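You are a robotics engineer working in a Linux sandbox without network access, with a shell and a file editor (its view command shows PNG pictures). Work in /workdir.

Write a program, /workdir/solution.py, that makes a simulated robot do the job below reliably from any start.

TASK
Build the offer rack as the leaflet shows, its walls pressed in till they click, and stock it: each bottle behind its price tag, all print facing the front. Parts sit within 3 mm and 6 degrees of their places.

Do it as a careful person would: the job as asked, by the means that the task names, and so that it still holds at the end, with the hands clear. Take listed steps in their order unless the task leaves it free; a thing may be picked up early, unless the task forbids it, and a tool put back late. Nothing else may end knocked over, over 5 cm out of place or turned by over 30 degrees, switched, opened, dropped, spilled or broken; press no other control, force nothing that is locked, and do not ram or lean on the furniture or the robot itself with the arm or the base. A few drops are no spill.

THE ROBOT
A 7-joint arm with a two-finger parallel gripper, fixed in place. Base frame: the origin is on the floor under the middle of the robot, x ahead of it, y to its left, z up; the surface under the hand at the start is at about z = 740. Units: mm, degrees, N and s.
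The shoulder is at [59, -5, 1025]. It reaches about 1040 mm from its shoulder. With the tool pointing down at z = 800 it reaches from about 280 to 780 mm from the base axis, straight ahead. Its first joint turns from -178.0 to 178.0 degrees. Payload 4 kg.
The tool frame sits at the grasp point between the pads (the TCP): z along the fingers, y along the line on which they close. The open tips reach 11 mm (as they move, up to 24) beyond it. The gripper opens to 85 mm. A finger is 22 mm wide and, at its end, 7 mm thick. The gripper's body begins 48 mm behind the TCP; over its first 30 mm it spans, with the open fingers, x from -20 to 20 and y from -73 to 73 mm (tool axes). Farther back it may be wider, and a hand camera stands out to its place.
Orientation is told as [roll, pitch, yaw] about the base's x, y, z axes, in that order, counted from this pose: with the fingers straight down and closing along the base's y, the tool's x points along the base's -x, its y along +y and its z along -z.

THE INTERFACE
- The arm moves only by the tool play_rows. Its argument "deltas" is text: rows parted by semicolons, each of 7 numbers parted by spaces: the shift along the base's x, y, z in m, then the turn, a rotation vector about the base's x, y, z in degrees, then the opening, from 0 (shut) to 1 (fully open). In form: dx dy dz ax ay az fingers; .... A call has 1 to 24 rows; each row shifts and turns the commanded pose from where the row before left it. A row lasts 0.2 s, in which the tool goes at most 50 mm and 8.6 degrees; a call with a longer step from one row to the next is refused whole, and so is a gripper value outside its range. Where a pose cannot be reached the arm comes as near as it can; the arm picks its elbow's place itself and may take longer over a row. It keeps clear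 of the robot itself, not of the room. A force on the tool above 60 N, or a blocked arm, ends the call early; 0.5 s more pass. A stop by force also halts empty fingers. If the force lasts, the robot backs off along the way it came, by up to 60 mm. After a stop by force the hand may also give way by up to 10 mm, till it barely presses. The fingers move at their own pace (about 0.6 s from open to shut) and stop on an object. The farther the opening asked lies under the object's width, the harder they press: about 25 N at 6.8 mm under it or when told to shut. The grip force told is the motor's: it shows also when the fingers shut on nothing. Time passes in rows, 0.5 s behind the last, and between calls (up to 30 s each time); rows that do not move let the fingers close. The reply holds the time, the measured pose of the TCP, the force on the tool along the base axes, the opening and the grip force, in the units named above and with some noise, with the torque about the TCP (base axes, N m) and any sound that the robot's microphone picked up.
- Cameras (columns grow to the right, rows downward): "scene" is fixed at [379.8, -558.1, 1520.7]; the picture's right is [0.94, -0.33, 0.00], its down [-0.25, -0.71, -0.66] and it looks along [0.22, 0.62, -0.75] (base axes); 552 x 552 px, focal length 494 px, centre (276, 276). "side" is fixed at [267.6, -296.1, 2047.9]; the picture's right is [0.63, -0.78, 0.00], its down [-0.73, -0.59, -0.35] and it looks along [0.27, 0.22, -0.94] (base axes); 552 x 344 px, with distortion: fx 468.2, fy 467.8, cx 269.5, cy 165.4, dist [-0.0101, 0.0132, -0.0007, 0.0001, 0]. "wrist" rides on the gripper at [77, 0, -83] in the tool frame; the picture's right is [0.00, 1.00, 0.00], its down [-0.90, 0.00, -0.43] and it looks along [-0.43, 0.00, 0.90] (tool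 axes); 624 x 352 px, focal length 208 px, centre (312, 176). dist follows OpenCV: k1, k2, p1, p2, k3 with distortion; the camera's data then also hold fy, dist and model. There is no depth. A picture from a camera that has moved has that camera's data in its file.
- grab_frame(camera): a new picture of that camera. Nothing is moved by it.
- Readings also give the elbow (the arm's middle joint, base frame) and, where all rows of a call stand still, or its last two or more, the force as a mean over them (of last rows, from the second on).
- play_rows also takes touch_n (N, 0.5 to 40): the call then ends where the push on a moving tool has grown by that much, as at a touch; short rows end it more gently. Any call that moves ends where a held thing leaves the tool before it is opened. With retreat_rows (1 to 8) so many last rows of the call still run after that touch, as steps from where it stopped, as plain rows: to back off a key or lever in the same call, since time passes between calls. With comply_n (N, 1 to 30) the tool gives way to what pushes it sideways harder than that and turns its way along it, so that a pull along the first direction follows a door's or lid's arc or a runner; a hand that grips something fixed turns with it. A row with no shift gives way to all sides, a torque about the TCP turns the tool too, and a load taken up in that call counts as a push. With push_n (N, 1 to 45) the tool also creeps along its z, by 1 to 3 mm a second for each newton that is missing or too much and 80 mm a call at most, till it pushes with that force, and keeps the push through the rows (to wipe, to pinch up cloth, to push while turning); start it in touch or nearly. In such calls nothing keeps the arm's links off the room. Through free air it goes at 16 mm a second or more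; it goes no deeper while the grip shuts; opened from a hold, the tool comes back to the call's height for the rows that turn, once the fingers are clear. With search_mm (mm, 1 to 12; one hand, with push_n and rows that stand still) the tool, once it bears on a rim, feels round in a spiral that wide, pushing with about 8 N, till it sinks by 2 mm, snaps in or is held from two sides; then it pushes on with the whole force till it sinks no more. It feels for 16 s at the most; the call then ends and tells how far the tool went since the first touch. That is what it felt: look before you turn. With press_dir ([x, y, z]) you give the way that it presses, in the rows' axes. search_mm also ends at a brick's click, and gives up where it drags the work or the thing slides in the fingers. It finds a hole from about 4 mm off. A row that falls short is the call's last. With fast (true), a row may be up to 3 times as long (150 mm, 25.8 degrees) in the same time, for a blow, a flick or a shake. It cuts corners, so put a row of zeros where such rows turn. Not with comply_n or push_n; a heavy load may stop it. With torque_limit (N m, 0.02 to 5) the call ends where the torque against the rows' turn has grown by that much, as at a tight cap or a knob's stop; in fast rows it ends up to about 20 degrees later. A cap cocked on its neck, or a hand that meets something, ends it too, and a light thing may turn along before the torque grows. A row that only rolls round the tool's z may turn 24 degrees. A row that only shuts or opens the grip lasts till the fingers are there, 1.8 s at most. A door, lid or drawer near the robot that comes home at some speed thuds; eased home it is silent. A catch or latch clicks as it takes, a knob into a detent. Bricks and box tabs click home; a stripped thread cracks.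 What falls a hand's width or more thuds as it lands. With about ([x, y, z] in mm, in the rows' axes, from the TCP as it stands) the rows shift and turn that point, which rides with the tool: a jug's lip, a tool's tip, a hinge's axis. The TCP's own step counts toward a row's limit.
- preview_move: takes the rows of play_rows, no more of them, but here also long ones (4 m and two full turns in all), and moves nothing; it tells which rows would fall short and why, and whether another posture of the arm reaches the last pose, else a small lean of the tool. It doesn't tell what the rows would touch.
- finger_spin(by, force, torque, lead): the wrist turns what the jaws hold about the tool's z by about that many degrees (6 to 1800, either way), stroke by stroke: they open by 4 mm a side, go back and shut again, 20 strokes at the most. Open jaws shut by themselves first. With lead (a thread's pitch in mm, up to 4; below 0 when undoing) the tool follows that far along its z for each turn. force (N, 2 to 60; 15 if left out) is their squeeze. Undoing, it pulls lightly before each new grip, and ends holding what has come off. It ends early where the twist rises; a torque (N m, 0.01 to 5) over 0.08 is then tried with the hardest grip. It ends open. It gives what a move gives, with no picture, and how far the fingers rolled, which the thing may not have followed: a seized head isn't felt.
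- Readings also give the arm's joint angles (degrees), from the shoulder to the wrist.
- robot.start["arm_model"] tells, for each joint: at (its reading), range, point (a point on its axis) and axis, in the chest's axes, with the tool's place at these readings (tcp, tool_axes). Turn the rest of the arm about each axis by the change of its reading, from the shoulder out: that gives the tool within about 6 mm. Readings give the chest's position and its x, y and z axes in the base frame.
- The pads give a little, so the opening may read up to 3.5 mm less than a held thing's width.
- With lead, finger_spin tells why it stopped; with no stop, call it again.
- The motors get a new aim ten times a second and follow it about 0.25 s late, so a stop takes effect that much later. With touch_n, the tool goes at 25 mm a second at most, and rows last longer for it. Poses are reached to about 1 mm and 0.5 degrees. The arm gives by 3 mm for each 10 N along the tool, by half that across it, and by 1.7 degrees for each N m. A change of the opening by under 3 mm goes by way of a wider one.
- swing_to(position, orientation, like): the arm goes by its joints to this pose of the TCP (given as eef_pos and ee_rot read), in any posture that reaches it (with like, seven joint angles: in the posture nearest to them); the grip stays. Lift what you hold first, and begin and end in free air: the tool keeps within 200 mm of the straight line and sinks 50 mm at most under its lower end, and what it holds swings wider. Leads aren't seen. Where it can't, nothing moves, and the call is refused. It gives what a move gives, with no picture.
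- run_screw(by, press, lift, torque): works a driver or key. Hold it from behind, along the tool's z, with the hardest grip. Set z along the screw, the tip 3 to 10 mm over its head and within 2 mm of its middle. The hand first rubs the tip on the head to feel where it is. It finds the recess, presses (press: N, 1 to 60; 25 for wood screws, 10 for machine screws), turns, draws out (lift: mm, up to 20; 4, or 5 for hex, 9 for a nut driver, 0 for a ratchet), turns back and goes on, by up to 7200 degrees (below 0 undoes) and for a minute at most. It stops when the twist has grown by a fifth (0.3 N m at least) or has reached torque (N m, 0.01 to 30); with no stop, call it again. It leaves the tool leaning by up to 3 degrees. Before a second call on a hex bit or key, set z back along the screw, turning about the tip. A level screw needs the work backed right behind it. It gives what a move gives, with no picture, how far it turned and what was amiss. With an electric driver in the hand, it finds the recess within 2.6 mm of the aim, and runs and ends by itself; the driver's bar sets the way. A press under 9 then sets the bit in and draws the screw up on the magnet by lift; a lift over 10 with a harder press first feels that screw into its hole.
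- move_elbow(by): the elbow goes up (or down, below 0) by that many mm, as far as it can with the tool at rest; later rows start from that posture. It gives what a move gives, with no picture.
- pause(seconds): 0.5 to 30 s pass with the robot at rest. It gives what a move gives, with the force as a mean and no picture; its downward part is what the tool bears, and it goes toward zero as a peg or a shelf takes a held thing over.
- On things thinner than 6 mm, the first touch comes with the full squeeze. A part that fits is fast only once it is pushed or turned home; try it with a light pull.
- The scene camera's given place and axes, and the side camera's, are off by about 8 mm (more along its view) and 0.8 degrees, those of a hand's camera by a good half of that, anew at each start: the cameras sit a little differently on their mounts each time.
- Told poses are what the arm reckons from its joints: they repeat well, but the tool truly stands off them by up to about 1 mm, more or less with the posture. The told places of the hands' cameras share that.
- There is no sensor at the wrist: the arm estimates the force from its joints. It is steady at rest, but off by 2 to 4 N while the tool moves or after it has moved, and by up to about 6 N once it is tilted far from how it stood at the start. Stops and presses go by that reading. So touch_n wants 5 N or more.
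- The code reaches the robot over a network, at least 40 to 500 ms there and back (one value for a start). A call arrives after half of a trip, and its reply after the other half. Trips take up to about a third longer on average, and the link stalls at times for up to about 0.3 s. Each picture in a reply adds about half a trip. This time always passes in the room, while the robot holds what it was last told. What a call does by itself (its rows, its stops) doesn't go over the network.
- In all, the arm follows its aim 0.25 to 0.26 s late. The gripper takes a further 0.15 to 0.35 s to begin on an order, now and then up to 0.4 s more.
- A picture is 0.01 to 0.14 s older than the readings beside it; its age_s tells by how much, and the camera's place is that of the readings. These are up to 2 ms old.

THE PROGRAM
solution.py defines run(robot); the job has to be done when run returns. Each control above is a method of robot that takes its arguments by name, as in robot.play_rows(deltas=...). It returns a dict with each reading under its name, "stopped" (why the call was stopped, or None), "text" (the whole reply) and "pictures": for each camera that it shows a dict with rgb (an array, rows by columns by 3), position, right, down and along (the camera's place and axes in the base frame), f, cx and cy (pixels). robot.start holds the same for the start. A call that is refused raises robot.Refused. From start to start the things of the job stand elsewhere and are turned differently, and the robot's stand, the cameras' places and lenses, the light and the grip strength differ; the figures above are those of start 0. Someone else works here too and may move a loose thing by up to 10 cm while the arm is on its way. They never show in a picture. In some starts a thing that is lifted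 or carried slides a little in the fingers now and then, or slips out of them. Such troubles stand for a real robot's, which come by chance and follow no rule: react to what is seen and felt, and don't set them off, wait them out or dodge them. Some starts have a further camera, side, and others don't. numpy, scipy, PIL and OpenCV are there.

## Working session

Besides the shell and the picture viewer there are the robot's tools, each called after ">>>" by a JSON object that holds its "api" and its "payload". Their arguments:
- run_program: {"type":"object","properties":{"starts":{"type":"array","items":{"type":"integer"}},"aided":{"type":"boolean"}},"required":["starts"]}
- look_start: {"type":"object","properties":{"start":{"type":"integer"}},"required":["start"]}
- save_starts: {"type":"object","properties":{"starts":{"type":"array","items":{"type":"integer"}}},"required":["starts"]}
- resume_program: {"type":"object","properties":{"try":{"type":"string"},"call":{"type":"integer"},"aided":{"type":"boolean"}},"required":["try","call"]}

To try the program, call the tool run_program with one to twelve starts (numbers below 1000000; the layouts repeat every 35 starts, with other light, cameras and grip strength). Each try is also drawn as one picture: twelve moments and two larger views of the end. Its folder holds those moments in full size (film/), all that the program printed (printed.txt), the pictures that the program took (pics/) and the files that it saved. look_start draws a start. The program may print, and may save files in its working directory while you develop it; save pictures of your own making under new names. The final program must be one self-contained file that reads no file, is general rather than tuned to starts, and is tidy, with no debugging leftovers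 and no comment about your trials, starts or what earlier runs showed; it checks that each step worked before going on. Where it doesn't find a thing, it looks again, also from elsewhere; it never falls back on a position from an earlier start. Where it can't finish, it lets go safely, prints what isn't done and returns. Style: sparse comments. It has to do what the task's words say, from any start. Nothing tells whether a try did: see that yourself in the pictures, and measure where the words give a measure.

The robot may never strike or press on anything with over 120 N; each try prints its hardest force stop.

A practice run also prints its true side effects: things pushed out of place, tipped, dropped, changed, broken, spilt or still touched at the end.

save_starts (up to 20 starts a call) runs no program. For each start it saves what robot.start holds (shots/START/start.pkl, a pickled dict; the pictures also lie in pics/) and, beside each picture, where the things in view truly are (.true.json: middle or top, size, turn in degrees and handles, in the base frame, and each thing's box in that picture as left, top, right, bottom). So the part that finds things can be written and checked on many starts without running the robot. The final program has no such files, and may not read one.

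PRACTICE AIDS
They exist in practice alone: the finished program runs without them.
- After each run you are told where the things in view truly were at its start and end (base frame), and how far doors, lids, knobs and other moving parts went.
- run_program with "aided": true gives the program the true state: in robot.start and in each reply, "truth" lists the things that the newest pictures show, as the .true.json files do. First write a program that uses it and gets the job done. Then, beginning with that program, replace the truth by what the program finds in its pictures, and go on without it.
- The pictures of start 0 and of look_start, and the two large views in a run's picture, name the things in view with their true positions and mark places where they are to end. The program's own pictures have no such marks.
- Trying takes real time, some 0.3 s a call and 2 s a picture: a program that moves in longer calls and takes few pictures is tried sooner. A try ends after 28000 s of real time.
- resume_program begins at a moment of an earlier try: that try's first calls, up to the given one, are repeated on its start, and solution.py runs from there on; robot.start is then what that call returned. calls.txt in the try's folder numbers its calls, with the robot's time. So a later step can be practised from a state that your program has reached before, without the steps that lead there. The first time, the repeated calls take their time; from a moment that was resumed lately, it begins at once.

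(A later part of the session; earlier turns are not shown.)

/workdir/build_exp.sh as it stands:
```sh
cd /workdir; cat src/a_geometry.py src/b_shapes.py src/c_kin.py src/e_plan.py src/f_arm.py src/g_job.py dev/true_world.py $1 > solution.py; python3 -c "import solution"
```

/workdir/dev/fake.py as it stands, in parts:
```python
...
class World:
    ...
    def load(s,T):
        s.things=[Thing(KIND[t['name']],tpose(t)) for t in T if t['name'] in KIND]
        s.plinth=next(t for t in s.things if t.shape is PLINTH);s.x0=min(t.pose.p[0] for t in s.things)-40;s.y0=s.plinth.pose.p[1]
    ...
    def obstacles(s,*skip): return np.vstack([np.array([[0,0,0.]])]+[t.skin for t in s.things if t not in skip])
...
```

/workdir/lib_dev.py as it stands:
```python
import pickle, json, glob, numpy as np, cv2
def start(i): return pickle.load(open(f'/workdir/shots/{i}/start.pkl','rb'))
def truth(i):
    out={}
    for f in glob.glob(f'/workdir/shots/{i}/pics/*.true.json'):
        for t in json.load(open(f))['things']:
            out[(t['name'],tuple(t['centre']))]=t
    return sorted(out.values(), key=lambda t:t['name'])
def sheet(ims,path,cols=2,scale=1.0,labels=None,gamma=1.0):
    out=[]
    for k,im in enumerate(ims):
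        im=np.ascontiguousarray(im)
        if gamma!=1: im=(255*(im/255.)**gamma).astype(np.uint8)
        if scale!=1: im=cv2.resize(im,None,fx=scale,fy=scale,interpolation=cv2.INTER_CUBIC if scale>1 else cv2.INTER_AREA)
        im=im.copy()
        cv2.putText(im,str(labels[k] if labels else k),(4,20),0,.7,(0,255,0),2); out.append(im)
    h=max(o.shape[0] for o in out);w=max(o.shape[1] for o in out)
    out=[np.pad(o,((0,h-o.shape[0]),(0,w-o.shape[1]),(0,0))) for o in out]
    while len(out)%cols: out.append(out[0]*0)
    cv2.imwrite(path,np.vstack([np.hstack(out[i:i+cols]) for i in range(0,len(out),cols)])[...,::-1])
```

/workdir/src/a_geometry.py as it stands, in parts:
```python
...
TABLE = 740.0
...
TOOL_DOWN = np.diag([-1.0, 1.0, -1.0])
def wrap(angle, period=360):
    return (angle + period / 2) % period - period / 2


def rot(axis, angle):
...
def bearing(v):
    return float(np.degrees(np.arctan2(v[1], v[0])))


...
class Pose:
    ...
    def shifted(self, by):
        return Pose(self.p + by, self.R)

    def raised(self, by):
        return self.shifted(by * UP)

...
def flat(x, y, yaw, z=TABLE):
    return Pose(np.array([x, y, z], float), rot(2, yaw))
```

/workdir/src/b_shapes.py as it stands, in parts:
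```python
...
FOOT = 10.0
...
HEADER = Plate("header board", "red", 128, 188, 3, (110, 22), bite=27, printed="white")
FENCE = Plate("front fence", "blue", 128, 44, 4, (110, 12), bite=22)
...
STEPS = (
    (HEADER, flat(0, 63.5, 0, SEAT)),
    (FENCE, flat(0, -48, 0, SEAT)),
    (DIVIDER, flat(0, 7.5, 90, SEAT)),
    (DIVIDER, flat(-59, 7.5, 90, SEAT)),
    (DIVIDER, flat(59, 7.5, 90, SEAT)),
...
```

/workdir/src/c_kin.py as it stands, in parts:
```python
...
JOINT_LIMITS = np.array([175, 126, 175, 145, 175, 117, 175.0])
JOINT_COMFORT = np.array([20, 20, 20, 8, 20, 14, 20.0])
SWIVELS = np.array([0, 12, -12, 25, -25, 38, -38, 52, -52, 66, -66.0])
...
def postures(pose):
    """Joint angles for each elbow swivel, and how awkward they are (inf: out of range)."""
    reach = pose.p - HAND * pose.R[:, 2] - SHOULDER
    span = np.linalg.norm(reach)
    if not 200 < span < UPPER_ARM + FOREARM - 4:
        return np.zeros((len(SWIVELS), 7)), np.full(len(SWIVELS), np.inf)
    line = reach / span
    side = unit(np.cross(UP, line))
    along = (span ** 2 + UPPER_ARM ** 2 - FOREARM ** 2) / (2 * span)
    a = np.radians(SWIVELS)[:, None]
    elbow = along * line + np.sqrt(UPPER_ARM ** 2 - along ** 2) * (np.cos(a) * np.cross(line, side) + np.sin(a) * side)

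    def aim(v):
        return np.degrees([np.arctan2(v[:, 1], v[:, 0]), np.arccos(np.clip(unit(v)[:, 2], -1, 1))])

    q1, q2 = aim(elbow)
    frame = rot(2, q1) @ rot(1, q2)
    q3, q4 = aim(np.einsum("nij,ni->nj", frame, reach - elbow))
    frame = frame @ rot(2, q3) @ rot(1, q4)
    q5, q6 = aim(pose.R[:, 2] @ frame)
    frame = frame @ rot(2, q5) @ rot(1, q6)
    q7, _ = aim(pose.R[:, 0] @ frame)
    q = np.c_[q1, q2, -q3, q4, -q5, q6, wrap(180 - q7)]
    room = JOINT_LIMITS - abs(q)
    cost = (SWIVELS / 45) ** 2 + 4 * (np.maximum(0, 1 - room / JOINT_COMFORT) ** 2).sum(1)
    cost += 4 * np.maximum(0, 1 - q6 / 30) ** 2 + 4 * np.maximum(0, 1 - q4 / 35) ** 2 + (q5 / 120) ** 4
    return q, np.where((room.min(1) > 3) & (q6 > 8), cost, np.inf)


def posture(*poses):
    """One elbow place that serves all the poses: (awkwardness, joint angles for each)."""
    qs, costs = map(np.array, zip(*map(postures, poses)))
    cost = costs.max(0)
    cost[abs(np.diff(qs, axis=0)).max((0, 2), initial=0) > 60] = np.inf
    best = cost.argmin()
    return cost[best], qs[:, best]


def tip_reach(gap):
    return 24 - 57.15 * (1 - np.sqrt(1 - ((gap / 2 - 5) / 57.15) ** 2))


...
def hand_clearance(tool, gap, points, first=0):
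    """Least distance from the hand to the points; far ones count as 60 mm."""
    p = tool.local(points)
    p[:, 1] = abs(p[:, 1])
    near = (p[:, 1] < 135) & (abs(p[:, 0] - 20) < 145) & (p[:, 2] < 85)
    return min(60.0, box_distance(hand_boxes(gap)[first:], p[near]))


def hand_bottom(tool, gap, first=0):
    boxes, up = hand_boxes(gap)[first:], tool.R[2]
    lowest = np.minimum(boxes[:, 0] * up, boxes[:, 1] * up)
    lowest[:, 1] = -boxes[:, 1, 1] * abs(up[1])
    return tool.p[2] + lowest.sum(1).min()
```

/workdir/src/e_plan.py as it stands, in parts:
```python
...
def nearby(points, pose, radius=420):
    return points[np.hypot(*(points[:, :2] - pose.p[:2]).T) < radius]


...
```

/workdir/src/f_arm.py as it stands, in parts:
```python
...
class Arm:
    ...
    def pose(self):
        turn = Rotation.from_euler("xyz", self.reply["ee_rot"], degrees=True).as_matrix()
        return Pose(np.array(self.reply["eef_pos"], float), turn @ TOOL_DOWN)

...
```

>>> {"api": "run_program", "payload": {"starts": [13,31,2,4,5,23,6,9], "aided": true}}

```text
start 13: the program ran to its end; ended at 191 s after 110 calls; force stops 0; side effects: none; picture: runs/011_start13/film.png
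truly, at the start (base frame, mm): rack plinth middle [516.0, 256.0, 751.0], turned -119.0 degrees; brown price tag middle [364.0, -30.0, 758.0], turned 174.0 degrees; small iron bottle middle [400.0, 93.0, 782.0], turned -15.0 degrees; small iron bottle middle [578.0, -84.0, 782.0], turned -66.0 degrees; purple price tag middle [325.0, 58.0, 758.0], turned -81.0 degrees; small lutein bottle middle [490.0, -39.0, 782.0], turned -91.0 degrees; small lutein bottle middle [583.0, 71.0, 782.0], turned 93.0 degrees; grey divider middle [337.0, 398.0, 768.0], turned -102.0 degrees; grey divider middle [424.0, 459.0, 768.0], turned -77.0 degrees; grey divider middle [461.0, 395.0, 768.0], turned -88.0 degrees; blue front fence middle [460.0, 553.0, 762.0], turned 56.0 degrees; red header board middle [562.0, 493.0, 834.0], turned -59.0 degrees; leaflet middle [786.0, 153.0, 873.0], turned -99.0 degrees; short post middle [434.0, -240.0, 784.0], turned -90.0 degrees; long post middle [519.0, -240.0, 809.0], turned -90.0 degrees
truly, at the end (base frame, mm): rack plinth middle [516.0, 256.0, 751.0], turned -119.0 degrees; brown price tag middle [364.0, -30.0, 758.0], turned 174.0 degrees; small iron bottle middle [400.0, 93.0, 782.0], turned -15.0 degrees; small iron bottle middle [578.0, -84.0, 782.0], turned -66.0 degrees; purple price tag middle [325.0, 58.0, 758.0], turned -81.0 degrees; small lutein bottle middle [490.0, -39.0, 782.0], turned -91.0 degrees; small lutein bottle middle [586.0, 71.0, 782.0], turned 94.0 degrees; grey divider middle [337.0, 398.0, 768.0], turned -102.0 degrees; grey divider middle [424.0, 459.0, 768.0], turned -77.0 degrees; grey divider middle [461.0, 395.0, 768.0], turned -88.0 degrees; blue front fence middle [515.0, 69.0, 744.0], turned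 89.0 degrees; red header board middle [562.0, 493.0, 834.0], turned -59.0 degrees; leaflet middle [786.0, 153.0, 873.0], turned -99.0 degrees; long post middle [519.0, -240.0, 809.0], turned -90.0 degrees; short post middle [434.0, -240.0, 784.0], turned -90.0 degrees; round offer sign middle [614.0, -240.0, 762.0], turned -90.0 degrees
front fence room 13
(18, 3, 2.5, 'pos', 8, 1) left -1.3 F[[-1.9, 7.1], [-1.5, 0.8], [-0.7, 0.8], [-1.3, 0.8]] end[-1.2 -3.7] => tilt 98 [ -1. -28.]
(18, 3, 7, 'push', 8, 1) left -1.1 F[[-6.5, 9.7]] end[-3.4 -3.8] => tilt 98 [  0. -29.]
(18, 5, 1.5, 'pos', 8, 1) left -1.1 F[[-2.2, 5.4], [-2.1, 0.3], [-0.6, 0.0], [-1.7, 0.8]] end[-0.8 -2.3] => tilt 98 [  1. -26.]
(12, 3, 1.5, 'pos', 0, 1) left -1.1 F[[-3.4, 5.4], [-3.0, 3.6], [-3.4, 6.1], [-5.5, 11.4]] end[-2.8  3.8] => tilt 98 [-3.  0.]

start 31: the program ran to its end; ended at 189 s after 109 calls; force stops 0; side effects: none; picture: runs/011_start31/film.png
truly, at the start (base frame, mm): rack plinth middle [489.0, 193.0, 751.0], turned 105.0 degrees; brown price tag middle [323.0, -69.0, 758.0], turned -60.0 degrees; small iron bottle middle [477.0, 47.0, 782.0], turned -58.0 degrees; small iron bottle middle [542.0, -64.0, 782.0], turned 70.0 degrees; purple price tag middle [303.0, 10.0, 758.0], turned -114.0 degrees; small lutein bottle middle [411.0, -69.0, 782.0], turned -107.0 degrees; small lutein bottle middle [571.0, 30.0, 782.0], turned 113.0 degrees; grey divider middle [362.0, 322.0, 768.0], turned -82.0 degrees; grey divider middle [514.0, 313.0, 768.0], turned -86.0 degrees; grey divider middle [463.0, 513.0, 768.0], turned -107.0 degrees; blue front fence middle [503.0, 405.0, 762.0], turned -87.0 degrees; red header board middle [594.0, 458.0, 834.0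], turned -91.0 degrees; long post middle [519.0, -290.0, 809.0], turned -90.0 degrees; short post middle [434.0, -290.0, 784.0], turned -90.0 degrees; brass bearing middle [344.0, -290.0, 745.0], turned 90.0 degrees; round offer sign middle [614.0, -290.0, 762.0], turned -90.0 degrees
truly, at the end (base frame, mm): rack plinth middle [489.0, 193.0, 751.0], turned 105.0 degrees; brown price tag middle [323.0, -69.0, 758.0], turned -60.0 degrees; small iron bottle middle [477.0, 47.0, 782.0], turned -58.0 degrees; small iron bottle middle [542.0, -64.0, 782.0], turned 70.0 degrees; purple price tag middle [303.0, 10.0, 758.0], turned -114.0 degrees; small lutein bottle middle [411.0, -69.0, 782.0], turned -107.0 degrees; small lutein bottle middle [571.0, 30.0, 782.0], turned 113.0 degrees; grey divider middle [362.0, 322.0, 768.0], turned -82.0 degrees; grey divider middle [514.0, 313.0, 768.0], turned -86.0 degrees; grey divider middle [463.0, 513.0, 768.0], turned -107.0 degrees; blue front fence middle [347.0, 464.0, 744.0], turned 0.0 degrees; red header board middle [594.0, 458.0, 834.0], turned -91.0 degrees; leaflet middle [751.0, 221.0, 873.0], turned -83.0 degrees
front fence room 40
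(18, 3, 2.5, 'pos', 8, 1) left -1.0 F[[-2.3, 3.4], [-0.7, -1.0], [-0.7, -1.7], [-0.8, -1.6]] end[-1.1 -3. ] => tilt 98 [  0. -26.]
(18, 3, 7, 'push', 8, 1) left -1.4 F[[-6.3, 8.9]] end[-5.  -3.7] => tilt 0 [ 0. -4.]
(18, 5, 1.5, 'pos', 8, 1) left -1.2 F[[-0.2, 2.9], [-0.5, -2.2], [-2.0, -1.4], [-1.1, -1.3]] end[-1.  -2.6] => tilt 98 [  0. -26.]
(12, 3, 1.5, 'pos', 0, 1) left -1.2 F[[-2.0, 1.2], [-1.6, 1.9], [-2.3, 2.3], [-3.9, 8.6]] end[-3.4  3.3] => tilt 98 [ 1. -5.]

start 2: the program ran to its end; ended at 158 s after 108 calls; force stops 0; side effects: none; picture: runs/011_start2/film.png
truly, at the start (base frame, mm): rack plinth middle [537.0, 331.0, 751.0], turned 78.0 degrees; brown price tag middle [382.0, 154.0, 758.0], turned -86.0 degrees; small iron bottle middle [519.0, 184.0, 782.0], turned -10.0 degrees; small iron bottle middle [634.0, 57.0, 782.0], turned -96.0 degrees; purple price tag middle [455.0, 169.0, 758.0], turned -61.0 degrees; small lutein bottle middle [505.0, 89.0, 782.0], turned 47.0 degrees; small lutein bottle middle [627.0, 177.0, 782.0], turned -88.0 degrees; grey divider middle [481.0, 509.0, 768.0], turned -80.0 degrees; grey divider middle [508.0, 553.0, 768.0], turned -97.0 degrees; grey divider middle [477.0, 604.0, 768.0], turned -83.0 degrees; blue front fence middle [467.0, 661.0, 762.0], turned 15.0 degrees; red header board middle [660.0, 543.0, 834.0], turned -63.0 degrees
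truly, at the end (base frame, mm): rack plinth middle [537.0, 331.0, 751.0], turned 78.0 degrees; brown price tag middle [382.0, 154.0, 758.0], turned -86.0 degrees; small iron bottle middle [519.0, 184.0, 782.0], turned -10.0 degrees; small iron bottle middle [634.0, 57.0, 782.0], turned -96.0 degrees; purple price tag middle [455.0, 169.0, 758.0], turned -61.0 degrees; small lutein bottle middle [505.0, 89.0, 782.0], turned 47.0 degrees; small lutein bottle middle [627.0, 177.0, 782.0], turned -88.0 degrees; grey divider middle [427.0, 19.0, 744.0], turned -30.0 degrees; grey divider middle [508.0, 553.0, 768.0], turned -97.0 degrees; grey divider middle [477.0, 604.0, 768.0], turned -83.0 degrees; blue front fence middle [467.0, 661.0, 762.0], turned 15.0 degrees; red header board middle [660.0, 543.0, 834.0], turned -63.0 degrees; short post middle [534.0, -140.0, 784.0], turned -90.0 degrees; brass bearing middle [444.0, -140.0, 745.0], turned 90.0 degrees; long post middle [619.0, -140.0, 809.0], turned -90.0 degrees; orange turntable middle [479.0, -275.0, 759.0], turned -90.0 degrees
divider room 21
(18, 3, 2.5, 'pos', 8, 1) left -1.5 F[[-2.3, 7.3], [-1.0, -0.2], [-1.4, 1.7], [0.2, 0.6]] end[-1.2 -3.4] => tilt 95 [ -0. -28.]
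(18, 3, 7, 'push', 8, 1) left -1.7 F[[-6.0, 9.2]] end[-2.8 -4.5] => tilt 95 [  0. -35.]
(18, 5, 1.5, 'pos', 8, 1) left -1.3 F[[-2.3, 4.5], [0.1, 1.0], [-0.3, 1.7], [-0.3, 1.1]] end[-1.2 -2.5] => tilt 95 [  1. -28.]
(12, 3, 1.5, 'pos', 0, 1) left -1.4 F[[-2.0, 7.4], [-1.0, 3.7], [-4.0, 8.9], [-6.2, 15.2]] end[-2.   2.9] => tilt 95 [ 0. -9.]

start 4: the program ran to its end; ended at 164 s after 109 calls; force stops 0; side effects: none; picture: runs/011_start4/film.png
truly, at the start (base frame, mm): rack plinth middle [577.0, 318.0, 751.0], turned 110.0 degrees; brown price tag middle [419.0, 17.0, 758.0], turned -85.0 degrees; small iron bottle middle [461.0, 163.0, 782.0], turned -95.0 degrees; small iron bottle middle [688.0, 158.0, 782.0], turned -113.0 degrees; purple price tag middle [395.0, 234.0, 758.0], turned -140.0 degrees; small lutein bottle middle [475.0, 87.0, 782.0], turned 16.0 degrees; small lutein bottle middle [583.0, 106.0, 782.0], turned -129.0 degrees; grey divider middle [398.0, 451.0, 768.0], turned -111.0 degrees; grey divider middle [399.0, 557.0, 768.0], turned -87.0 degrees; grey divider middle [436.0, 626.0, 768.0], turned -67.0 degrees; blue front fence middle [576.0, 466.0, 762.0], turned -16.0 degrees; red header board middle [540.0, 590.0, 834.0], turned -67.0 degrees
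truly, at the end (base frame, mm): rack plinth middle [577.0, 318.0, 751.0], turned 110.0 degrees; brown price tag middle [419.0, 17.0, 758.0], turned -85.0 degrees; small iron bottle middle [461.0, 163.0, 782.0], turned -95.0 degrees; small iron bottle middle [688.0, 158.0, 782.0], turned -113.0 degrees; purple price tag middle [395.0, 234.0, 758.0], turned -140.0 degrees; small lutein bottle middle [475.0, 87.0, 782.0], turned 16.0 degrees; small lutein bottle middle [583.0, 106.0, 782.0], turned -129.0 degrees; grey divider middle [693.0, 55.0, 744.0], turned -149.0 degrees; grey divider middle [399.0, 557.0, 768.0], turned -87.0 degrees; grey divider middle [436.0, 626.0, 768.0], turned -67.0 degrees; blue front fence middle [576.0, 466.0, 762.0], turned -16.0 degrees; red header board middle [540.0, 590.0, 834.0], turned -67.0 degrees; round offer sign middle [664.0, -140.0, 762.0], turned -90.0 degrees; long post middle [569.0, -140.0, 809.0], turned -90.0 degrees; short post middle [484.0, -140.0, 784.0], turned -90.0 degrees; leaflet middle [850.0, 249.0, 873.0], turned -86.0 degrees
divider room 32
(18, 3, 2.5, 'pos', 8, 1) left -4.4 F[[0.3, -1.2], [-1.0, -2.1], [1.0, -0.2], [-1.8, 2.7]] end[-3.  -3.4] => tilt 95 [  6. -81.]
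(18, 3, 7, 'push', 8, 1) left -0.4 F[[-4.4, 7.1]] end[-6.3 -3.3] => tilt 95 [ -1. -34.]
(18, 5, 1.5, 'pos', 8, 1) left -0.1 F[[-0.8, 3.3], [0.1, -0.7], [0.1, 0.2], [1.8, -0.2]] end[-1.1 -1.3] => tilt 95 [ -0. -34.]
(12, 3, 1.5, 'pos', 0, 1) left -0.4 F[[-0.9, 1.7], [-1.3, 1.6], [-0.6, 4.4], [-3.4, 7.7]] end[-2.5  4.3] => tilt 95 [ 1. -3.]

start 5: the program ran to its end; ended at 169 s after 109 calls; force stops 0; side effects: none; picture: runs/011_start5/film.png
truly, at the start (base frame, mm): rack plinth middle [486.0, 134.0, 751.0], turned 102.0 degrees; brown price tag middle [309.0, -153.0, 758.0], turned -178.0 degrees; small iron bottle middle [419.0, -28.0, 782.0], turned -44.0 degrees; small iron bottle middle [560.0, -161.0, 782.0], turned -140.0 degrees; purple price tag middle [336.0, -14.0, 758.0], turned -59.0 degrees; small lutein bottle middle [460.0, -133.0, 782.0], turned -97.0 degrees; small lutein bottle middle [612.0, -39.0, 782.0], turned -57.0 degrees; grey divider middle [453.0, 267.0, 768.0], turned -105.0 degrees; grey divider middle [419.0, 348.0, 768.0], turned -78.0 degrees; grey divider middle [371.0, 406.0, 768.0], turned -75.0 degrees; blue front fence middle [320.0, 242.0, 762.0], turned 115.0 degrees; red header board middle [593.0, 347.0, 834.0], turned -125.0 degrees; short post middle [434.0, -340.0, 784.0], turned -90.0 degrees; long post middle [519.0, -340.0, 809.0], turned -90.0 degrees; brass bearing middle [344.0, -340.0, 745.0], turned 90.0 degrees; round offer sign middle [614.0, -340.0, 762.0], turned -90.0 degrees
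truly, at the end (base frame, mm): rack plinth middle [542.0, 133.0, 751.0], turned 104.0 degrees; brown price tag middle [517.0, 26.0, 745.0], turned -174.0 degrees; small iron bottle middle [419.0, -28.0, 782.0], turned -44.0 degrees; small iron bottle middle [560.0, -161.0, 782.0], turned -140.0 degrees; purple price tag middle [336.0, -14.0, 758.0], turned -59.0 degrees; small lutein bottle middle [460.0, -133.0, 782.0], turned -97.0 degrees; small lutein bottle middle [612.0, -39.0, 782.0], turned -57.0 degrees; grey divider middle [453.0, 267.0, 768.0], turned -105.0 degrees; grey divider middle [419.0, 348.0, 768.0], turned -78.0 degrees; grey divider middle [371.0, 406.0, 768.0], turned -75.0 degrees; blue front fence middle [320.0, 242.0, 762.0], turned 115.0 degrees; red header board middle [593.0, 347.0, 834.0], turned -125.0 degrees; long post middle [519.0, -340.0, 809.0], turned -90.0 degrees; short post middle [434.0, -340.0, 784.0], turned -90.0 degrees; round offer sign middle [614.0, -340.0, 762.0], turned -90.0 degrees; leaflet middle [810.0, 217.0, 873.0], turned -91.0 degrees
iron price tag room 37
(18, 3, 2.5, 'pos', 8, 1) left -2.4 F[[-2.7, 8.1], [-1.7, 6.5], [-1.0, 0.9], [-0.6, 1.3]] end[-1.8 -4.2] => tilt 100 [ -1. -28.]
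(18, 3, 7, 'push', 8, 1) left -2.1 F[[-6.2, 9.3]] end[-3.1 -4.1] => tilt 100 [  0. -26.]
(18, 5, 1.5, 'pos', 8, 1) left -2.3 F[[0.2, 5.4], [-2.0, 2.9], [-1.4, 0.4], [-2.1, 2.1]] end[-2.5 -3.2] => tilt 100 [ -0. -20.]
(12, 3, 1.5, 'pos', 0, 1) left -1.9 F[[-1.4, 5.5], [-1.4, 0.7], [0.2, 2.5], [-1.2, 1.5]] end[-0.8 -3.7] => tilt 100 [ -0. -20.]

start 23: the program ran to its end; ended at 168 s after 108 calls; force stops 0; side effects: none; picture: runs/011_start23/film.png
truly, at the start (base frame, mm): rack plinth middle [549.0, 171.0, 751.0], turned 87.0 degrees; brown price tag middle [293.0, -74.0, 758.0], turned -104.0 degrees; small iron bottle middle [422.0, -34.0, 782.0], turned 72.0 degrees; small iron bottle middle [536.0, -130.0, 782.0], turned -122.0 degrees; purple price tag middle [339.0, -70.0, 758.0], turned -89.0 degrees; small lutein bottle middle [416.0, -120.0, 782.0], turned -147.0 degrees; small lutein bottle middle [637.0, 24.0, 782.0], turned -113.0 degrees; grey divider middle [362.0, 283.0, 768.0], turned -108.0 degrees; grey divider middle [365.0, 365.0, 768.0], turned -82.0 degrees; grey divider middle [341.0, 421.0, 768.0], turned -98.0 degrees; blue front fence middle [500.0, 341.0, 762.0], turned -78.0 degrees; red header board middle [575.0, 351.0, 834.0], turned -107.0 degrees; long post middle [519.0, -340.0, 809.0], turned -90.0 degrees; short post middle [434.0, -340.0, 784.0], turned -90.0 degrees; round offer sign middle [614.0, -340.0, 762.0], turned -90.0 degrees; brass bearing middle [344.0, -340.0, 745.0], turned 90.0 degrees
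truly, at the end (base frame, mm): rack plinth middle [549.0, 171.0, 751.0], turned 87.0 degrees; brown price tag middle [527.0, -6.0, 745.0], turned 179.0 degrees; small iron bottle middle [422.0, -34.0, 782.0], turned 72.0 degrees; small iron bottle middle [536.0, -130.0, 782.0], turned -122.0 degrees; purple price tag middle [339.0, -70.0, 758.0], turned -89.0 degrees; small lutein bottle middle [416.0, -120.0, 782.0], turned -147.0 degrees; small lutein bottle middle [637.0, 24.0, 782.0], turned -113.0 degrees; grey divider middle [362.0, 283.0, 768.0], turned -108.0 degrees; grey divider middle [365.0, 365.0, 768.0], turned -82.0 degrees; grey divider middle [341.0, 421.0, 768.0], turned -98.0 degrees; blue front fence middle [500.0, 341.0, 762.0], turned -78.0 degrees; red header board middle [575.0, 351.0, 834.0], turned -107.0 degrees; leaflet middle [803.0, 19.0, 873.0], turned -86.0 degrees; long post middle [519.0, -340.0, 809.0], turned -90.0 degrees; short post middle [434.0, -340.0, 784.0], turned -90.0 degrees; round offer sign middle [614.0, -340.0, 762.0], turned -90.0 degrees
iron price tag room 51
(18, 3, 2.5, 'pos', 8, 1) left -2.0 F[[-0.4, 7.9], [0.8, -1.6], [1.1, -2.3], [0.2, -1.4]] end[-1.1 -3.8] => tilt 100 [  0. -24.]
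(18, 3, 7, 'push', 8, 1) left -2.1 F[[-5.8, 8.5]] end[-4.7 -4. ] => tilt 100 [-0. 24.]
(18, 5, 1.5, 'pos', 8, 1) left -5.6 F[[-1.2, -2.3], [0.3, -1.9], [1.4, -1.4], [0.1, 3.4]] end[-1.8 -4.5] => tilt 100 [ -0. -19.]
(12, 3, 1.5, 'pos', 0, 1) left -5.6 F[[0.9, -1.0], [0.6, -0.8], [-0.4, -4.2], [-1.5, 1.4]] end[-1.3 -5.7] => tilt 100 [ -0. -19.]

start 6: the program ran to its end; ended at 166 s after 89 calls; force stops 0; side effects: none; picture: runs/011_start6/film.png
truly, at the start (base frame, mm): rack plinth middle [635.0, 285.0, 751.0], turned -129.0 degrees; brown price tag middle [464.0, 141.0, 758.0], turned -88.0 degrees; small iron bottle middle [584.0, 113.0, 782.0], turned -146.0 degrees; small iron bottle middle [731.0, -1.0, 782.0], turned -127.0 degrees; purple price tag middle [496.0, 59.0, 758.0], turned -119.0 degrees; small lutein bottle middle [597.0, -32.0, 782.0], turned -5.0 degrees; small lutein bottle middle [662.0, 124.0, 782.0], turned -91.0 degrees; grey divider middle [525.0, 436.0, 768.0], turned -84.0 degrees; grey divider middle [495.0, 494.0, 768.0], turned -61.0 degrees; grey divider middle [550.0, 546.0, 768.0], turned -90.0 degrees; blue front fence middle [598.0, 614.0, 762.0], turned 159.0 degrees; red header board middle [664.0, 478.0, 834.0], turned -60.0 degrees
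truly, at the end (base frame, mm): rack plinth middle [635.0, 285.0, 751.0], turned -129.0 degrees; brown price tag middle [464.0, 141.0, 758.0], turned -88.0 degrees; small iron bottle middle [584.0, 113.0, 782.0], turned -146.0 degrees; small iron bottle middle [731.0, -1.0, 782.0], turned -127.0 degrees; purple price tag middle [496.0, 59.0, 758.0], turned -119.0 degrees; small lutein bottle middle [597.0, -32.0, 782.0], turned -5.0 degrees; small lutein bottle middle [662.0, 124.0, 782.0], turned -91.0 degrees; grey divider middle [525.0, 436.0, 768.0], turned -84.0 degrees; grey divider middle [495.0, 494.0, 768.0], turned -61.0 degrees; grey divider middle [550.0, 546.0, 768.0], turned -90.0 degrees; blue front fence middle [598.0, 614.0, 762.0], turned 159.0 degrees; red header board middle [505.0, -134.0, 751.0], turned 0.0 degrees; short post middle [584.0, -190.0, 784.0], turned -90.0 degrees; brass bearing middle [494.0, -190.0, 745.0], turned 90.0 degrees; long post middle [669.0, -190.0, 809.0], turned -90.0 degrees; round offer sign middle [764.0, -190.0, 762.0], turned -90.0 degrees
header board room 4
(30, 6, 3, 'pos', 5, 1) left -0.2 F[[-0.2, 2.4], [-0.8, 0.8], [-0.2, 0.8], [0.1, 1.4]] end[-0.9 -1.4] => tilt 90 [  0. -95.]
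(30, 6, 10, 'push', 5, 1) left 0.0 F[[-9.9, 13.4]] end[-4.3 -1.4] => tilt 90 [  0. -94.]
(30, 8, 4, 'pos', 2, 1) left 0.1 F[[-1.1, 1.6], [-1.6, -1.2], [-1.1, 1.4], [-1.2, 1.5]] end[ 0.2 -2.3] => tilt 90 [  0. -94.]

start 9: the program ran to its end; ended at 174 s after 92 calls; force stops 0; side effects: none; picture: runs/011_start9/film.png
truly, at the start (base frame, mm): rack plinth middle [590.0, 250.0, 751.0], turned -2.0 degrees; brown price tag middle [510.0, -81.0, 758.0], turned -123.0 degrees; small iron bottle middle [454.0, 165.0, 782.0], turned -87.0 degrees; small iron bottle middle [618.0, -20.0, 782.0], turned -147.0 degrees; purple price tag middle [365.0, 201.0, 758.0], turned 93.0 degrees; small lutein bottle middle [491.0, 40.0, 782.0], turned 81.0 degrees; small lutein bottle middle [658.0, 70.0, 782.0], turned 125.0 degrees; grey divider middle [414.0, 394.0, 768.0], turned -103.0 degrees; grey divider middle [435.0, 454.0, 768.0], turned -96.0 degrees; grey divider middle [433.0, 501.0, 768.0], turned -81.0 degrees; blue front fence middle [618.0, 513.0, 762.0], turned 90.0 degrees; red header board middle [726.0, 367.0, 834.0], turned -76.0 degrees
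truly, at the end (base frame, mm): rack plinth middle [590.0, 250.0, 751.0], turned -2.0 degrees; brown price tag middle [541.0, -101.0, 745.0], turned -121.0 degrees; small iron bottle middle [454.0, 165.0, 782.0], turned -87.0 degrees; small iron bottle middle [618.0, -20.0, 782.0], turned -147.0 degrees; purple price tag middle [365.0, 201.0, 758.0], turned 93.0 degrees; small lutein bottle middle [491.0, 40.0, 782.0], turned 81.0 degrees; small lutein bottle middle [658.0, 70.0, 782.0], turned 125.0 degrees; grey divider middle [414.0, 394.0, 768.0], turned -103.0 degrees; grey divider middle [435.0, 454.0, 768.0], turned -96.0 degrees; grey divider middle [433.0, 501.0, 768.0], turned -81.0 degrees; blue front fence middle [618.0, 513.0, 762.0], turned 90.0 degrees; red header board middle [579.0, -114.0, 749.0], turned 59.0 degrees; short post middle [484.0, -240.0, 784.0], turned -90.0 degrees; brass bearing middle [394.0, -240.0, 745.0], turned 90.0 degrees; long post middle [569.0, -240.0, 809.0], turned -90.0 degrees; round offer sign middle [664.0, -240.0, 762.0], turned -90.0 degrees
header board room 3
(30, 6, 3, 'pos', 5, 1) left -1.4 F[[1.0, 2.4], [-0.7, 0.6], [-0.6, -0.5], [-2.5, 3.6]] end[-2.1 -1.9] => tilt 95 [  0. -99.]
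(30, 6, 10, 'push', 5, 1) left -1.1 F[[-10.6, 13.9]] end[-5.2 -1.9] => tilt 95 [  0. -97.]
(30, 8, 4, 'pos', 2, 1) left -1.5 F[[-0.0, 2.0], [-0.5, -0.5], [0.0, 0.7], [-2.4, 4.4]] end[-1.5 -2.7] => tilt 95 [ -0. -98.]
```

```bash
cd /workdir && grep -n -B9 -A2 "still<grip<close_on.* g0.0/" runs/010_start103/log.txt | cut -c1-170; cat > /tmp/mv.py <<'EOF'
import pickle,sys,numpy as np,glob
for d in sorted(glob.glob('/workdir/runs/010_start*'))+['/workdir/runs/009_start19']:
    R=pickle.load(open(d+'/rec.pkl','rb'));last={}
    known=[]
    for k,v in enumerate(R):
        for t in v['truth']:
            c=np.array(t['centre'])
            if abs(c[2]-740-t['size'][2]/2)>2: continue
            if not any(n==t['name'] and np.linalg.norm(c-p)<5 for n,p in known):
                if k>9: print(d[-8:],k,v['t'],t['name'],c,t['yaw'],'tool',v['tool'][0].round(),v['part'])
                known.append((t['name'],c))
EOF
python3 /tmp/mv.py
```

```text
224-593.2 play_ slide<go<travel<travel {} [408.6, 305.9, 981.8] [-0.2, -29.6, 2.4] F[-2.4, 1.3, 0.3] g46.7/0.0 q[54, 14, -3, 111, 38, 43, 100]  
225-599.1 swing swing<travel<travel<views_from {} [416.4, 95.9, 981.0] [-0.1, -29.8, 1.9] F[-2.2, 0.7, 0.6] g46.7/0.1 q[-55, 28, -104, 130, 66, 52, 96]  
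226-600.6 play_ slide<go<travel<travel {} [416.1, 96.2, 905.0] [-0.1, -29.8, 2.0] F[-1.6, 1.0, 0.7] g46.7/0.1 q[-36, 29, -80, 139, 86, 44, 74]  
227-602.9 play_ still<grip<open_hand<take {} [416.3, 96.0, 905.3] [-0.1, -29.8, 2.4] F[-2.5, 1.6, 0.3] g59.9/0.0 q[-37, 29, -80, 139, 86, 44, 75]  
228-608.3 swing swing<travel<travel<views_from {} [585.6, -21.6, 890.0] [0.1, -11.7, -6.1] F[-1.0, -0.4, -0.8] g59.9/0.1 q[-17, 33, -23, 96, 21, 42, 159]  
229-611.5 swing swing<travel<travel<views_from {} [637.2, 192.1, 890.3] [-0.1, -12.3, -5.8] F[-1.8, -0.3, -0.2] g59.9/0.1 q[20, 41, -1, 78, 8, 51, 148]  
230-614.0 play_ slide<go<travel<travel {} [608.8, 81.9, 871.8] [0.3, -12.0, -5.9] F[-1.3, -0.3, -0.4] g59.9/0.1 q[7, 36, -4, 92, 8, 41, 158]  
231-617.6 play_ slide<lower<take<install {'touch_n': 10} [609.6, 81.0, 829.0] [0.1, -11.9, -6.0] F[-1.6, -1.1, -0.1] g59.9/0.0 q[9, 40, -2, 94, 8, 35, 158]  
232-619.0 play_ still<grip<close_on<take {} [609.6, 81.0, 829.1] [0.1, -11.9, -6.0] F[-1.4, -0.7, 0.2] g46.7/0.1 q[9, 40, -2, 94, 8, 35, 158]  
233:620.7 play_ still<grip<close_on<take {} [609.6, 81.0, 829.1] [0.1, -11.9, -6.0] F[-1.6, -0.3, 0.5] g0.0/15.0 q[9, 40, -2, 94, 8, 35, 158]  
234-622.4 play_ still<grip<close_on<take {} [609.6, 80.9, 829.1] [0.1, -11.9, -6.0] F[-1.3, -0.8, 0.5] g60.5/0.1 q[9, 40, -2, 94, 8, 35, 158]  
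235-624.1 play_ slide<rise<close_on<take {} [609.5, 81.4, 871.2] [0.1, -11.9, -6.0] F[-1.3, 1.1, -0.8] g60.5/0.1 q[8, 36, -3, 92, 8, 41, 158]  
start101 41 291.8 orange turntable [ 379. -425.  759.] -90.0 tool [ 264. -107.  867.] None
start103 40 324.9 orange turntable [ 429. -375.  759.] -90.0 tool [306. -10. 867.] None
start103 72 614.0 small lutein bottle [539.  23. 782.] -51.0 tool [609.  82. 872.] None
start104 15 162.4 red header board [395. 351. 834.] 80.0 tool [ 302.  335. 1060.] None
start106 19 144.8 blue front fence [548. 601. 762.] 37.0 tool [ 301.  334. 1060.] None
start106 45 348.3 grey divider [456. 302. 768.] 170.0 tool [ 301.  335. 1060.] None
start108 13 108.9 red header board [709. 349. 834.] -85.0 tool [ 301.  335. 1060.] None
start110 41 238.1 orange turntable [ 379. -475.  759.] -90.0 tool [ 315. -223.  867.] None
start110 65 428.3 blue turntable [ 554. -475.  759.] -70.0 tool [ 637. -148.  882.] None
_start19 11 70.7 rack plinth [674. 205. 751.] -168.0 tool [643. 190. 851.] None
_start19 22 160.0 blue front fence [564. -72. 762.] 140.0 tool [ 301.  334. 1060.] None
_start19 28 185.5 small lutein bottle [603. -10. 782.] -126.0 tool [609. -18. 870.] None
_start19 29 187.2 small lutein bottle [605. -28. 782.] -127.0 tool [ 519. -126.  871.] None
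_start19 31 215.3 small lutein bottle [610. -20. 782.] -127.0 tool [ 301.  334. 1060.] None
```

```bash
cd /workdir && grep -h REFUSED runs/010_start*/log.txt | cut -c1-220 | sort | uniq -c; sed -n 215,226p runs/010_start103/log.txt | cut -c1-170; grep -n "swing_to" runs/010_start103/calls.txt | tail -12 | cut -c1-260; python3 -c "
import lib_dev;print(lib_dev.start(0)['arm_model'])"
```

```text
     28 swing_to REFUSED it found no way there; nothing moved
569.7 swing swing<travel<travel<put {} [421.0, 201.8, 1135.1] [0.2, -30.0, 1.7] F[-1.6, 1.2, -0.6] g38.1/20.7 q[-29, 32, -112, 100, 59, 89, 98]  
571.7 play_ slide<go<travel<travel {} [420.2, 201.0, 944.9] [0.0, -29.9, 2.1] F[-1.6, 1.4, 0.0] g38.1/21.4 q[-16, 39, -89, 126, 78, 69, 71]  
573.3 play_ slide<go<put<install {} [443.2, 201.3, 944.3] [0.0, -29.8, 2.0] F[-2.0, 0.0, -0.4] g38.1/21.4 q[-16, 41, -87, 123, 79, 69, 74]  
579.3 play_ slide<lower<set_down<put {'touch_n': 6} [443.1, 202.0, 851.7] [0.0, -29.8, 2.1] F[-1.8, 0.6, 0.1] g38.1/20.7 q[-7, 50, -73, 130, 96, 67, 58]  stopped in row 2
580.8 play_ still<grip<let_go<put {} [443.1, 202.0, 851.7] [0.0, -29.8, 2.1] F[-1.0, 0.6, 0.2] g47.2/0.1 q[-7, 50, -73, 130, 96, 67, 58]  
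582.5 play_ slide<rise<let_go<put {} [442.8, 202.2, 893.9] [0.0, -29.9, 2.1] F[-2.2, 0.1, -0.6] g46.7/0.0 q[-11, 45, -78, 127, 88, 66, 65]  
584.3 play_ slide<go<travel<travel {} [442.3, 201.6, 1007.7] [0.1, -29.8, 2.0] F[-1.4, 1.4, 0.4] g46.7/0.1 q[-23, 36, -95, 116, 69, 72, 85]  
589.5 swing swing<travel<travel<views_from {} [408.5, 305.4, 981.4] [-0.2, -29.7, 2.4] F[-1.4, 1.7, 0.7] g46.7/0.0 q[56, 14, -1, 111, 37, 43, 100]  
591.0 play_ slide<go<travel<travel {} [408.5, 305.8, 905.3] [-0.3, -29.7, 2.4] F[-2.2, 0.8, 1.4] g46.7/0.1 q[59, 22, 3, 118, 48, 31, 86]  
593.2 play_ slide<go<travel<travel {} [408.6, 305.9, 981.8] [-0.2, -29.6, 2.4] F[-2.4, 1.3, 0.3] g46.7/0.0 q[54, 14, -3, 111, 38, 43, 100]  
599.1 swing swing<travel<travel<views_from {} [416.4, 95.9, 981.0] [-0.1, -29.8, 1.9] F[-2.2, 0.7, 0.6] g46.7/0.1 q[-55, 28, -104, 130, 66, 52, 96]  
600.6 play_ slide<go<travel<travel {} [416.1, 96.2, 905.0] [-0.1, -29.8, 2.0] F[-1.6, 1.0, 0.7] g46.7/0.1 q[-36, 29, -80, 139, 86, 44, 74]  
300:300 611.5 s swing_to
311:311 630.0 s swing_to
313:313 633.1 s swing_to
315:315 636.4 s swing_to
317:317 645.7 s swing_to
319:319 648.7 s swing_to
321:321 651.4 s swing_to
324:324 658.4 s swing_to
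326:326 662.0 s swing_to
335:335 681.9 s swing_to
343:343 699.8 s swing_to
346:346 707.5 s swing_to
{'at': [-13.33, 20.88, -49.22, 88.69, 15.99, 77.83, 142.7], 'range': [[-175.0, 175.0], [-126.0, 126.0], [-175.0, 175.0], [2.0, 145.0], [-175.0, 175.0], [-117.0, 117.0], [-175.0, 175.0]], 'point': [[60.0, 0.0, -128.4], [58.8, -5.2, 0.0], [130.2, -28.7, 196.6], [199.8, -40.9, 394.9], [358.1, 88.0, 352.5], [440.2, 151.0, 330.1], [440.0, 151.2, 162.6]], 'axis': [[0.0, 0.0, 1.0], [0.2306, 0.973, 0.0], [-0.3468, 0.0822, -0.9343], [-0.5377, 0.7988, 0.2699], [-0.7762, -0.594, 0.2115], [-0.6076, 0.7942, 0.0007], [0.0009, -0.0002, 1.0]], 'slides': [False, False, False, False, False, False, False], 'tcp': [439.9, 151.2, 20.6], 'tool_axes': [[-1.0, -0.0021, 0.0009], [-0.0021, 1.0, 0.0002], [-0.0009, 0.0002, -1.0]]}
```

```bash
cd /workdir && python3 - <<'EOF'
s=open('src/c_kin.py').read()
s=s.replace('''    """Joint angles for each elbow swivel, and how awkward they are (inf: out of range)."""''','''    """Joint angles for each elbow swivel and wrist side, and how awkward they are (inf: out of range)."""''')
s=s.replace("return np.zeros((len(SWIVELS), 7)), np.full(len(SWIVELS), np.inf)","return np.zeros((2 * len(SWIVELS), 7)), np.full(2 * len(SWIVELS), np.inf)")
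i=s.index("    q = np.c_[q1, q2"); j=s.index("def posture(*poses)")
s=s[:i]+'''    q = np.r_[np.c_[q1, q2, -q3, q4, -q5, q6, wrap(180 - q7)], np.c_[q1, q2, -q3, q4, wrap(180 - q5), -q6, wrap(-q7)]]
    room, bend = JOINT_LIMITS - abs(q), abs(q[:, 5])
    cost = (np.tile(SWIVELS, 2) / 45) ** 2 + 4 * (np.maximum(0, 1 - room / JOINT_COMFORT) ** 2).sum(1)
    cost += 4 * np.maximum(0, 1 - bend / 30) ** 2 + 4 * np.maximum(0, 1 - q[:, 3] / 35) ** 2
    cost += (q[:, 4] / 120) ** 4 + 1.5 * (q[:, 5] < 0)
    return q, np.where((room.min(1) > 3) & (bend > 8), cost, np.inf)


'''+s[j:]
open('src/c_kin.py','w').write(s)
EOF
cat > /tmp/st.py <<'EOF'
import sys; sys.argv=['x']; 
exec(open('/workdir/dev/fake.py').read().split("if __name__")[0])
def foot_holds(shape):
    x0=min(shape.foot[0]/2+2,36)
    for side,x,flip,skew in product((1,-1),(x0,-x0),(0,180),(0,)):
        R=rot(2,skew)@rot(0,-90*side)@rot(2,flip)@TOOL_DOWN
        tip=np.array([x,side*shape.thick/2,FOOT/2])
        yield Pose(tip-tip_reach(FOOT)*R[:,2],R),x,side
for i in range(35):
    w=World();w.load(lib_dev.truth(i))
    h=[t for t in w.things if t.shape is HEADER][0];h.pose=w.plinth.pose@STEPS[0][1]
    out=[]
    for b in [t for t in w.things if isinstance(t.shape,Bottle)]:
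        ob=nearby(w.obstacles(b),b.pose);best=[]
        for hold,x,side in foot_holds(FENCE):
            if side<0: continue
            cs=[]
            for yaw in range(0,360,15):
                rest=flat(*b.pose.p[:2],yaw,TABLE+85)@Pose(np.zeros(3),rot(0,4))
                tool=rest@hold
                c=posture(tool,tool.raised(30),tool.shifted(-40*tool.R[:,2]))[0]
                cl=hand_clearance(tool,20,ob)
                cs.append((c+12*max(0,1-cl/24)**2 if cl>4 else np.inf,yaw,tool))
            best.append(min(cs,key=lambda c:c[0]))
        k=min(best,key=lambda c:c[0])
        out.append((round(k[0],1),int(np.hypot(*b.pose.p[:2])),int(wrap(bearing(k[2].R[:,2])-bearing(b.pose.p))),posture(k[2])[1][0].round().astype(int).tolist()))
    out.sort()
    print(i,[float(o[0]) for o in out],out[0][1:],round(k[2].R[2,2],2),round(hand_bottom(k[2],20)-TABLE))
EOF
python3 /tmp/st.py
```

```text
0 [0.2, 0.4, 0.4, 0.8] (661, 68, [-62, 82, -12, 57, -68, 89, 48]) -0.07 22
1 [0.0, 0.1, 0.1, 2.1] (451, 85, [-40, 71, 0, 97, -50, 94, 81]) -0.07 22
2 [0.1, 0.1, 4.4, inf] (512, 80, [-31, 72, 0, 94, -59, 93, 78]) -0.07 22
3 [0.1, 0.1, 0.1, 0.4] (519, 63, [-32, 70, 0, 111, -73, 86, -89]) -0.07 22
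4 [0.1, 0.1, 0.2, 0.8] (482, 79, [-29, 73, 0, 86, -62, 96, 72]) -0.07 22
5 [0.0, 0.1, 0.3, 0.5] (478, 76, [-64, 71, 0, 99, -56, 92, 82]) -0.07 22
6 [0.1, 0.2, 0.4, 3.7] (597, 78, [-40, 74, 0, 80, -66, 97, 67]) -0.07 22
7 [0.1, 0.1, 0.4, 4.6] (497, 76, [-46, 71, 0, 98, -59, 92, 81]) -0.07 22
8 [0.1, 0.1, 0.2, 0.5] (461, 70, [-28, 70, 0, 112, -62, 85, -88]) -0.07 22
9 [0.0, 0.1, 0.1, 7.2] (492, 85, [-37, 72, 0, 91, -54, 96, 76]) -0.07 22
10 [0.1, 0.2, 0.6, 0.8] (603, 86, [-30, 78, 0, 69, -62, 103, -119]) -0.07 22
11 [0.1, 0.1, 1.8, 2.2] (414, 54, [-56, 74, 0, 130, -67, 76, 112]) -0.07 22
12 [0.0, 0.1, 0.1, 3.4] (479, 90, [-42, 73, 0, 86, -49, 100, 75]) -0.07 22
13 [0.0, 0.0, 0.1, 9.3] (410, -73, [69, 70, 0, 111, 51, 85, 89]) -0.07 22
14 [0.1, 0.1, 0.2, inf] (488, 83, [-47, 75, 0, 78, -59, 100, 67]) -0.07 22
15 [0.1, 0.2, 0.9, inf] (580, 86, [-32, 76, 0, 74, -60, 102, 64]) -0.07 22
16 [0.2, 0.2, 0.3, 0.9] (581, 57, [-36, 72, 0, 94, -83, 88, -104]) -0.07 22
17 [0.0, 0.1, 0.2, 0.9] (532, 84, [-50, 74, 0, 83, -56, 99, 70]) -0.07 22
18 [0.1, 0.2, 0.3, 7.2] (612, 81, [-42, 77, 0, 71, -64, 100, 61]) -0.07 22
19 [0.1, 0.1, 0.1, 6.4] (496, -77, [63, 71, 0, 95, 57, 93, 101]) -0.07 22
20 [0.1, 0.1, 1.2, 1.6] (573, -72, [53, 72, 0, 90, 67, 93, 106]) -0.07 22
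21 [0.1, 0.1, 0.2, inf] (536, 74, [-37, 74, 0, 82, -68, 95, 68]) -0.07 22
22 [0.0, 0.2, 0.2, inf] (529, 84, [-50, 74, 0, 83, -56, 99, 71]) -0.07 22
23 [0.0, 0.1, 0.1, 0.2] (432, 91, [-62, 72, 0, 91, -44, 98, 78]) -0.07 22
24 [0.1, 0.1, 0.2, 0.2] (539, -77, [59, 72, 0, 89, 61, 95, 106]) -0.07 22
25 [0.0, 0.1, 0.1, 2.4] (439, -84, [72, 71, 0, 95, 48, 95, 100]) -0.07 22
26 [0.1, 0.1, 0.1, 4.1] (469, 75, [-31, 70, 0, 105, -59, 88, -94]) -0.07 22
27 [0.1, 0.1, 0.3, 4.1] (485, 82, [-47, 75, 0, 79, -59, 100, 68]) -0.07 22
28 [0.1, 0.2, 0.6, 4.6] (704, 76, [-33, 81, 0, 58, -74, 98, 51]) -0.07 22
29 [0.1, 0.1, 0.2, 4.7] (497, -57, [79, 70, 0, 114, 72, 85, 86]) -0.07 22
30 [0.1, 0.1, 0.2, 2.0] (545, -69, [52, 71, 0, 98, 67, 90, 100]) -0.07 22
31 [0.0, 0.1, 0.8, inf] (416, 84, [-53, 72, 0, 89, -52, 97, 76]) -0.07 22
32 [0.1, 0.2, 1.6, inf] (543, 77, [-43, 72, 0, 90, -62, 94, 74]) -0.07 22
33 [0.1, 0.2, 0.3, 1.2] (520, 76, [-44, 71, 0, 95, -61, 93, 78]) -0.07 22
34 [0.0, 0.1, 0.2, 4.2] (477, 91, [-42, 73, 0, 86, -49, 100, 75]) -0.07 22
```

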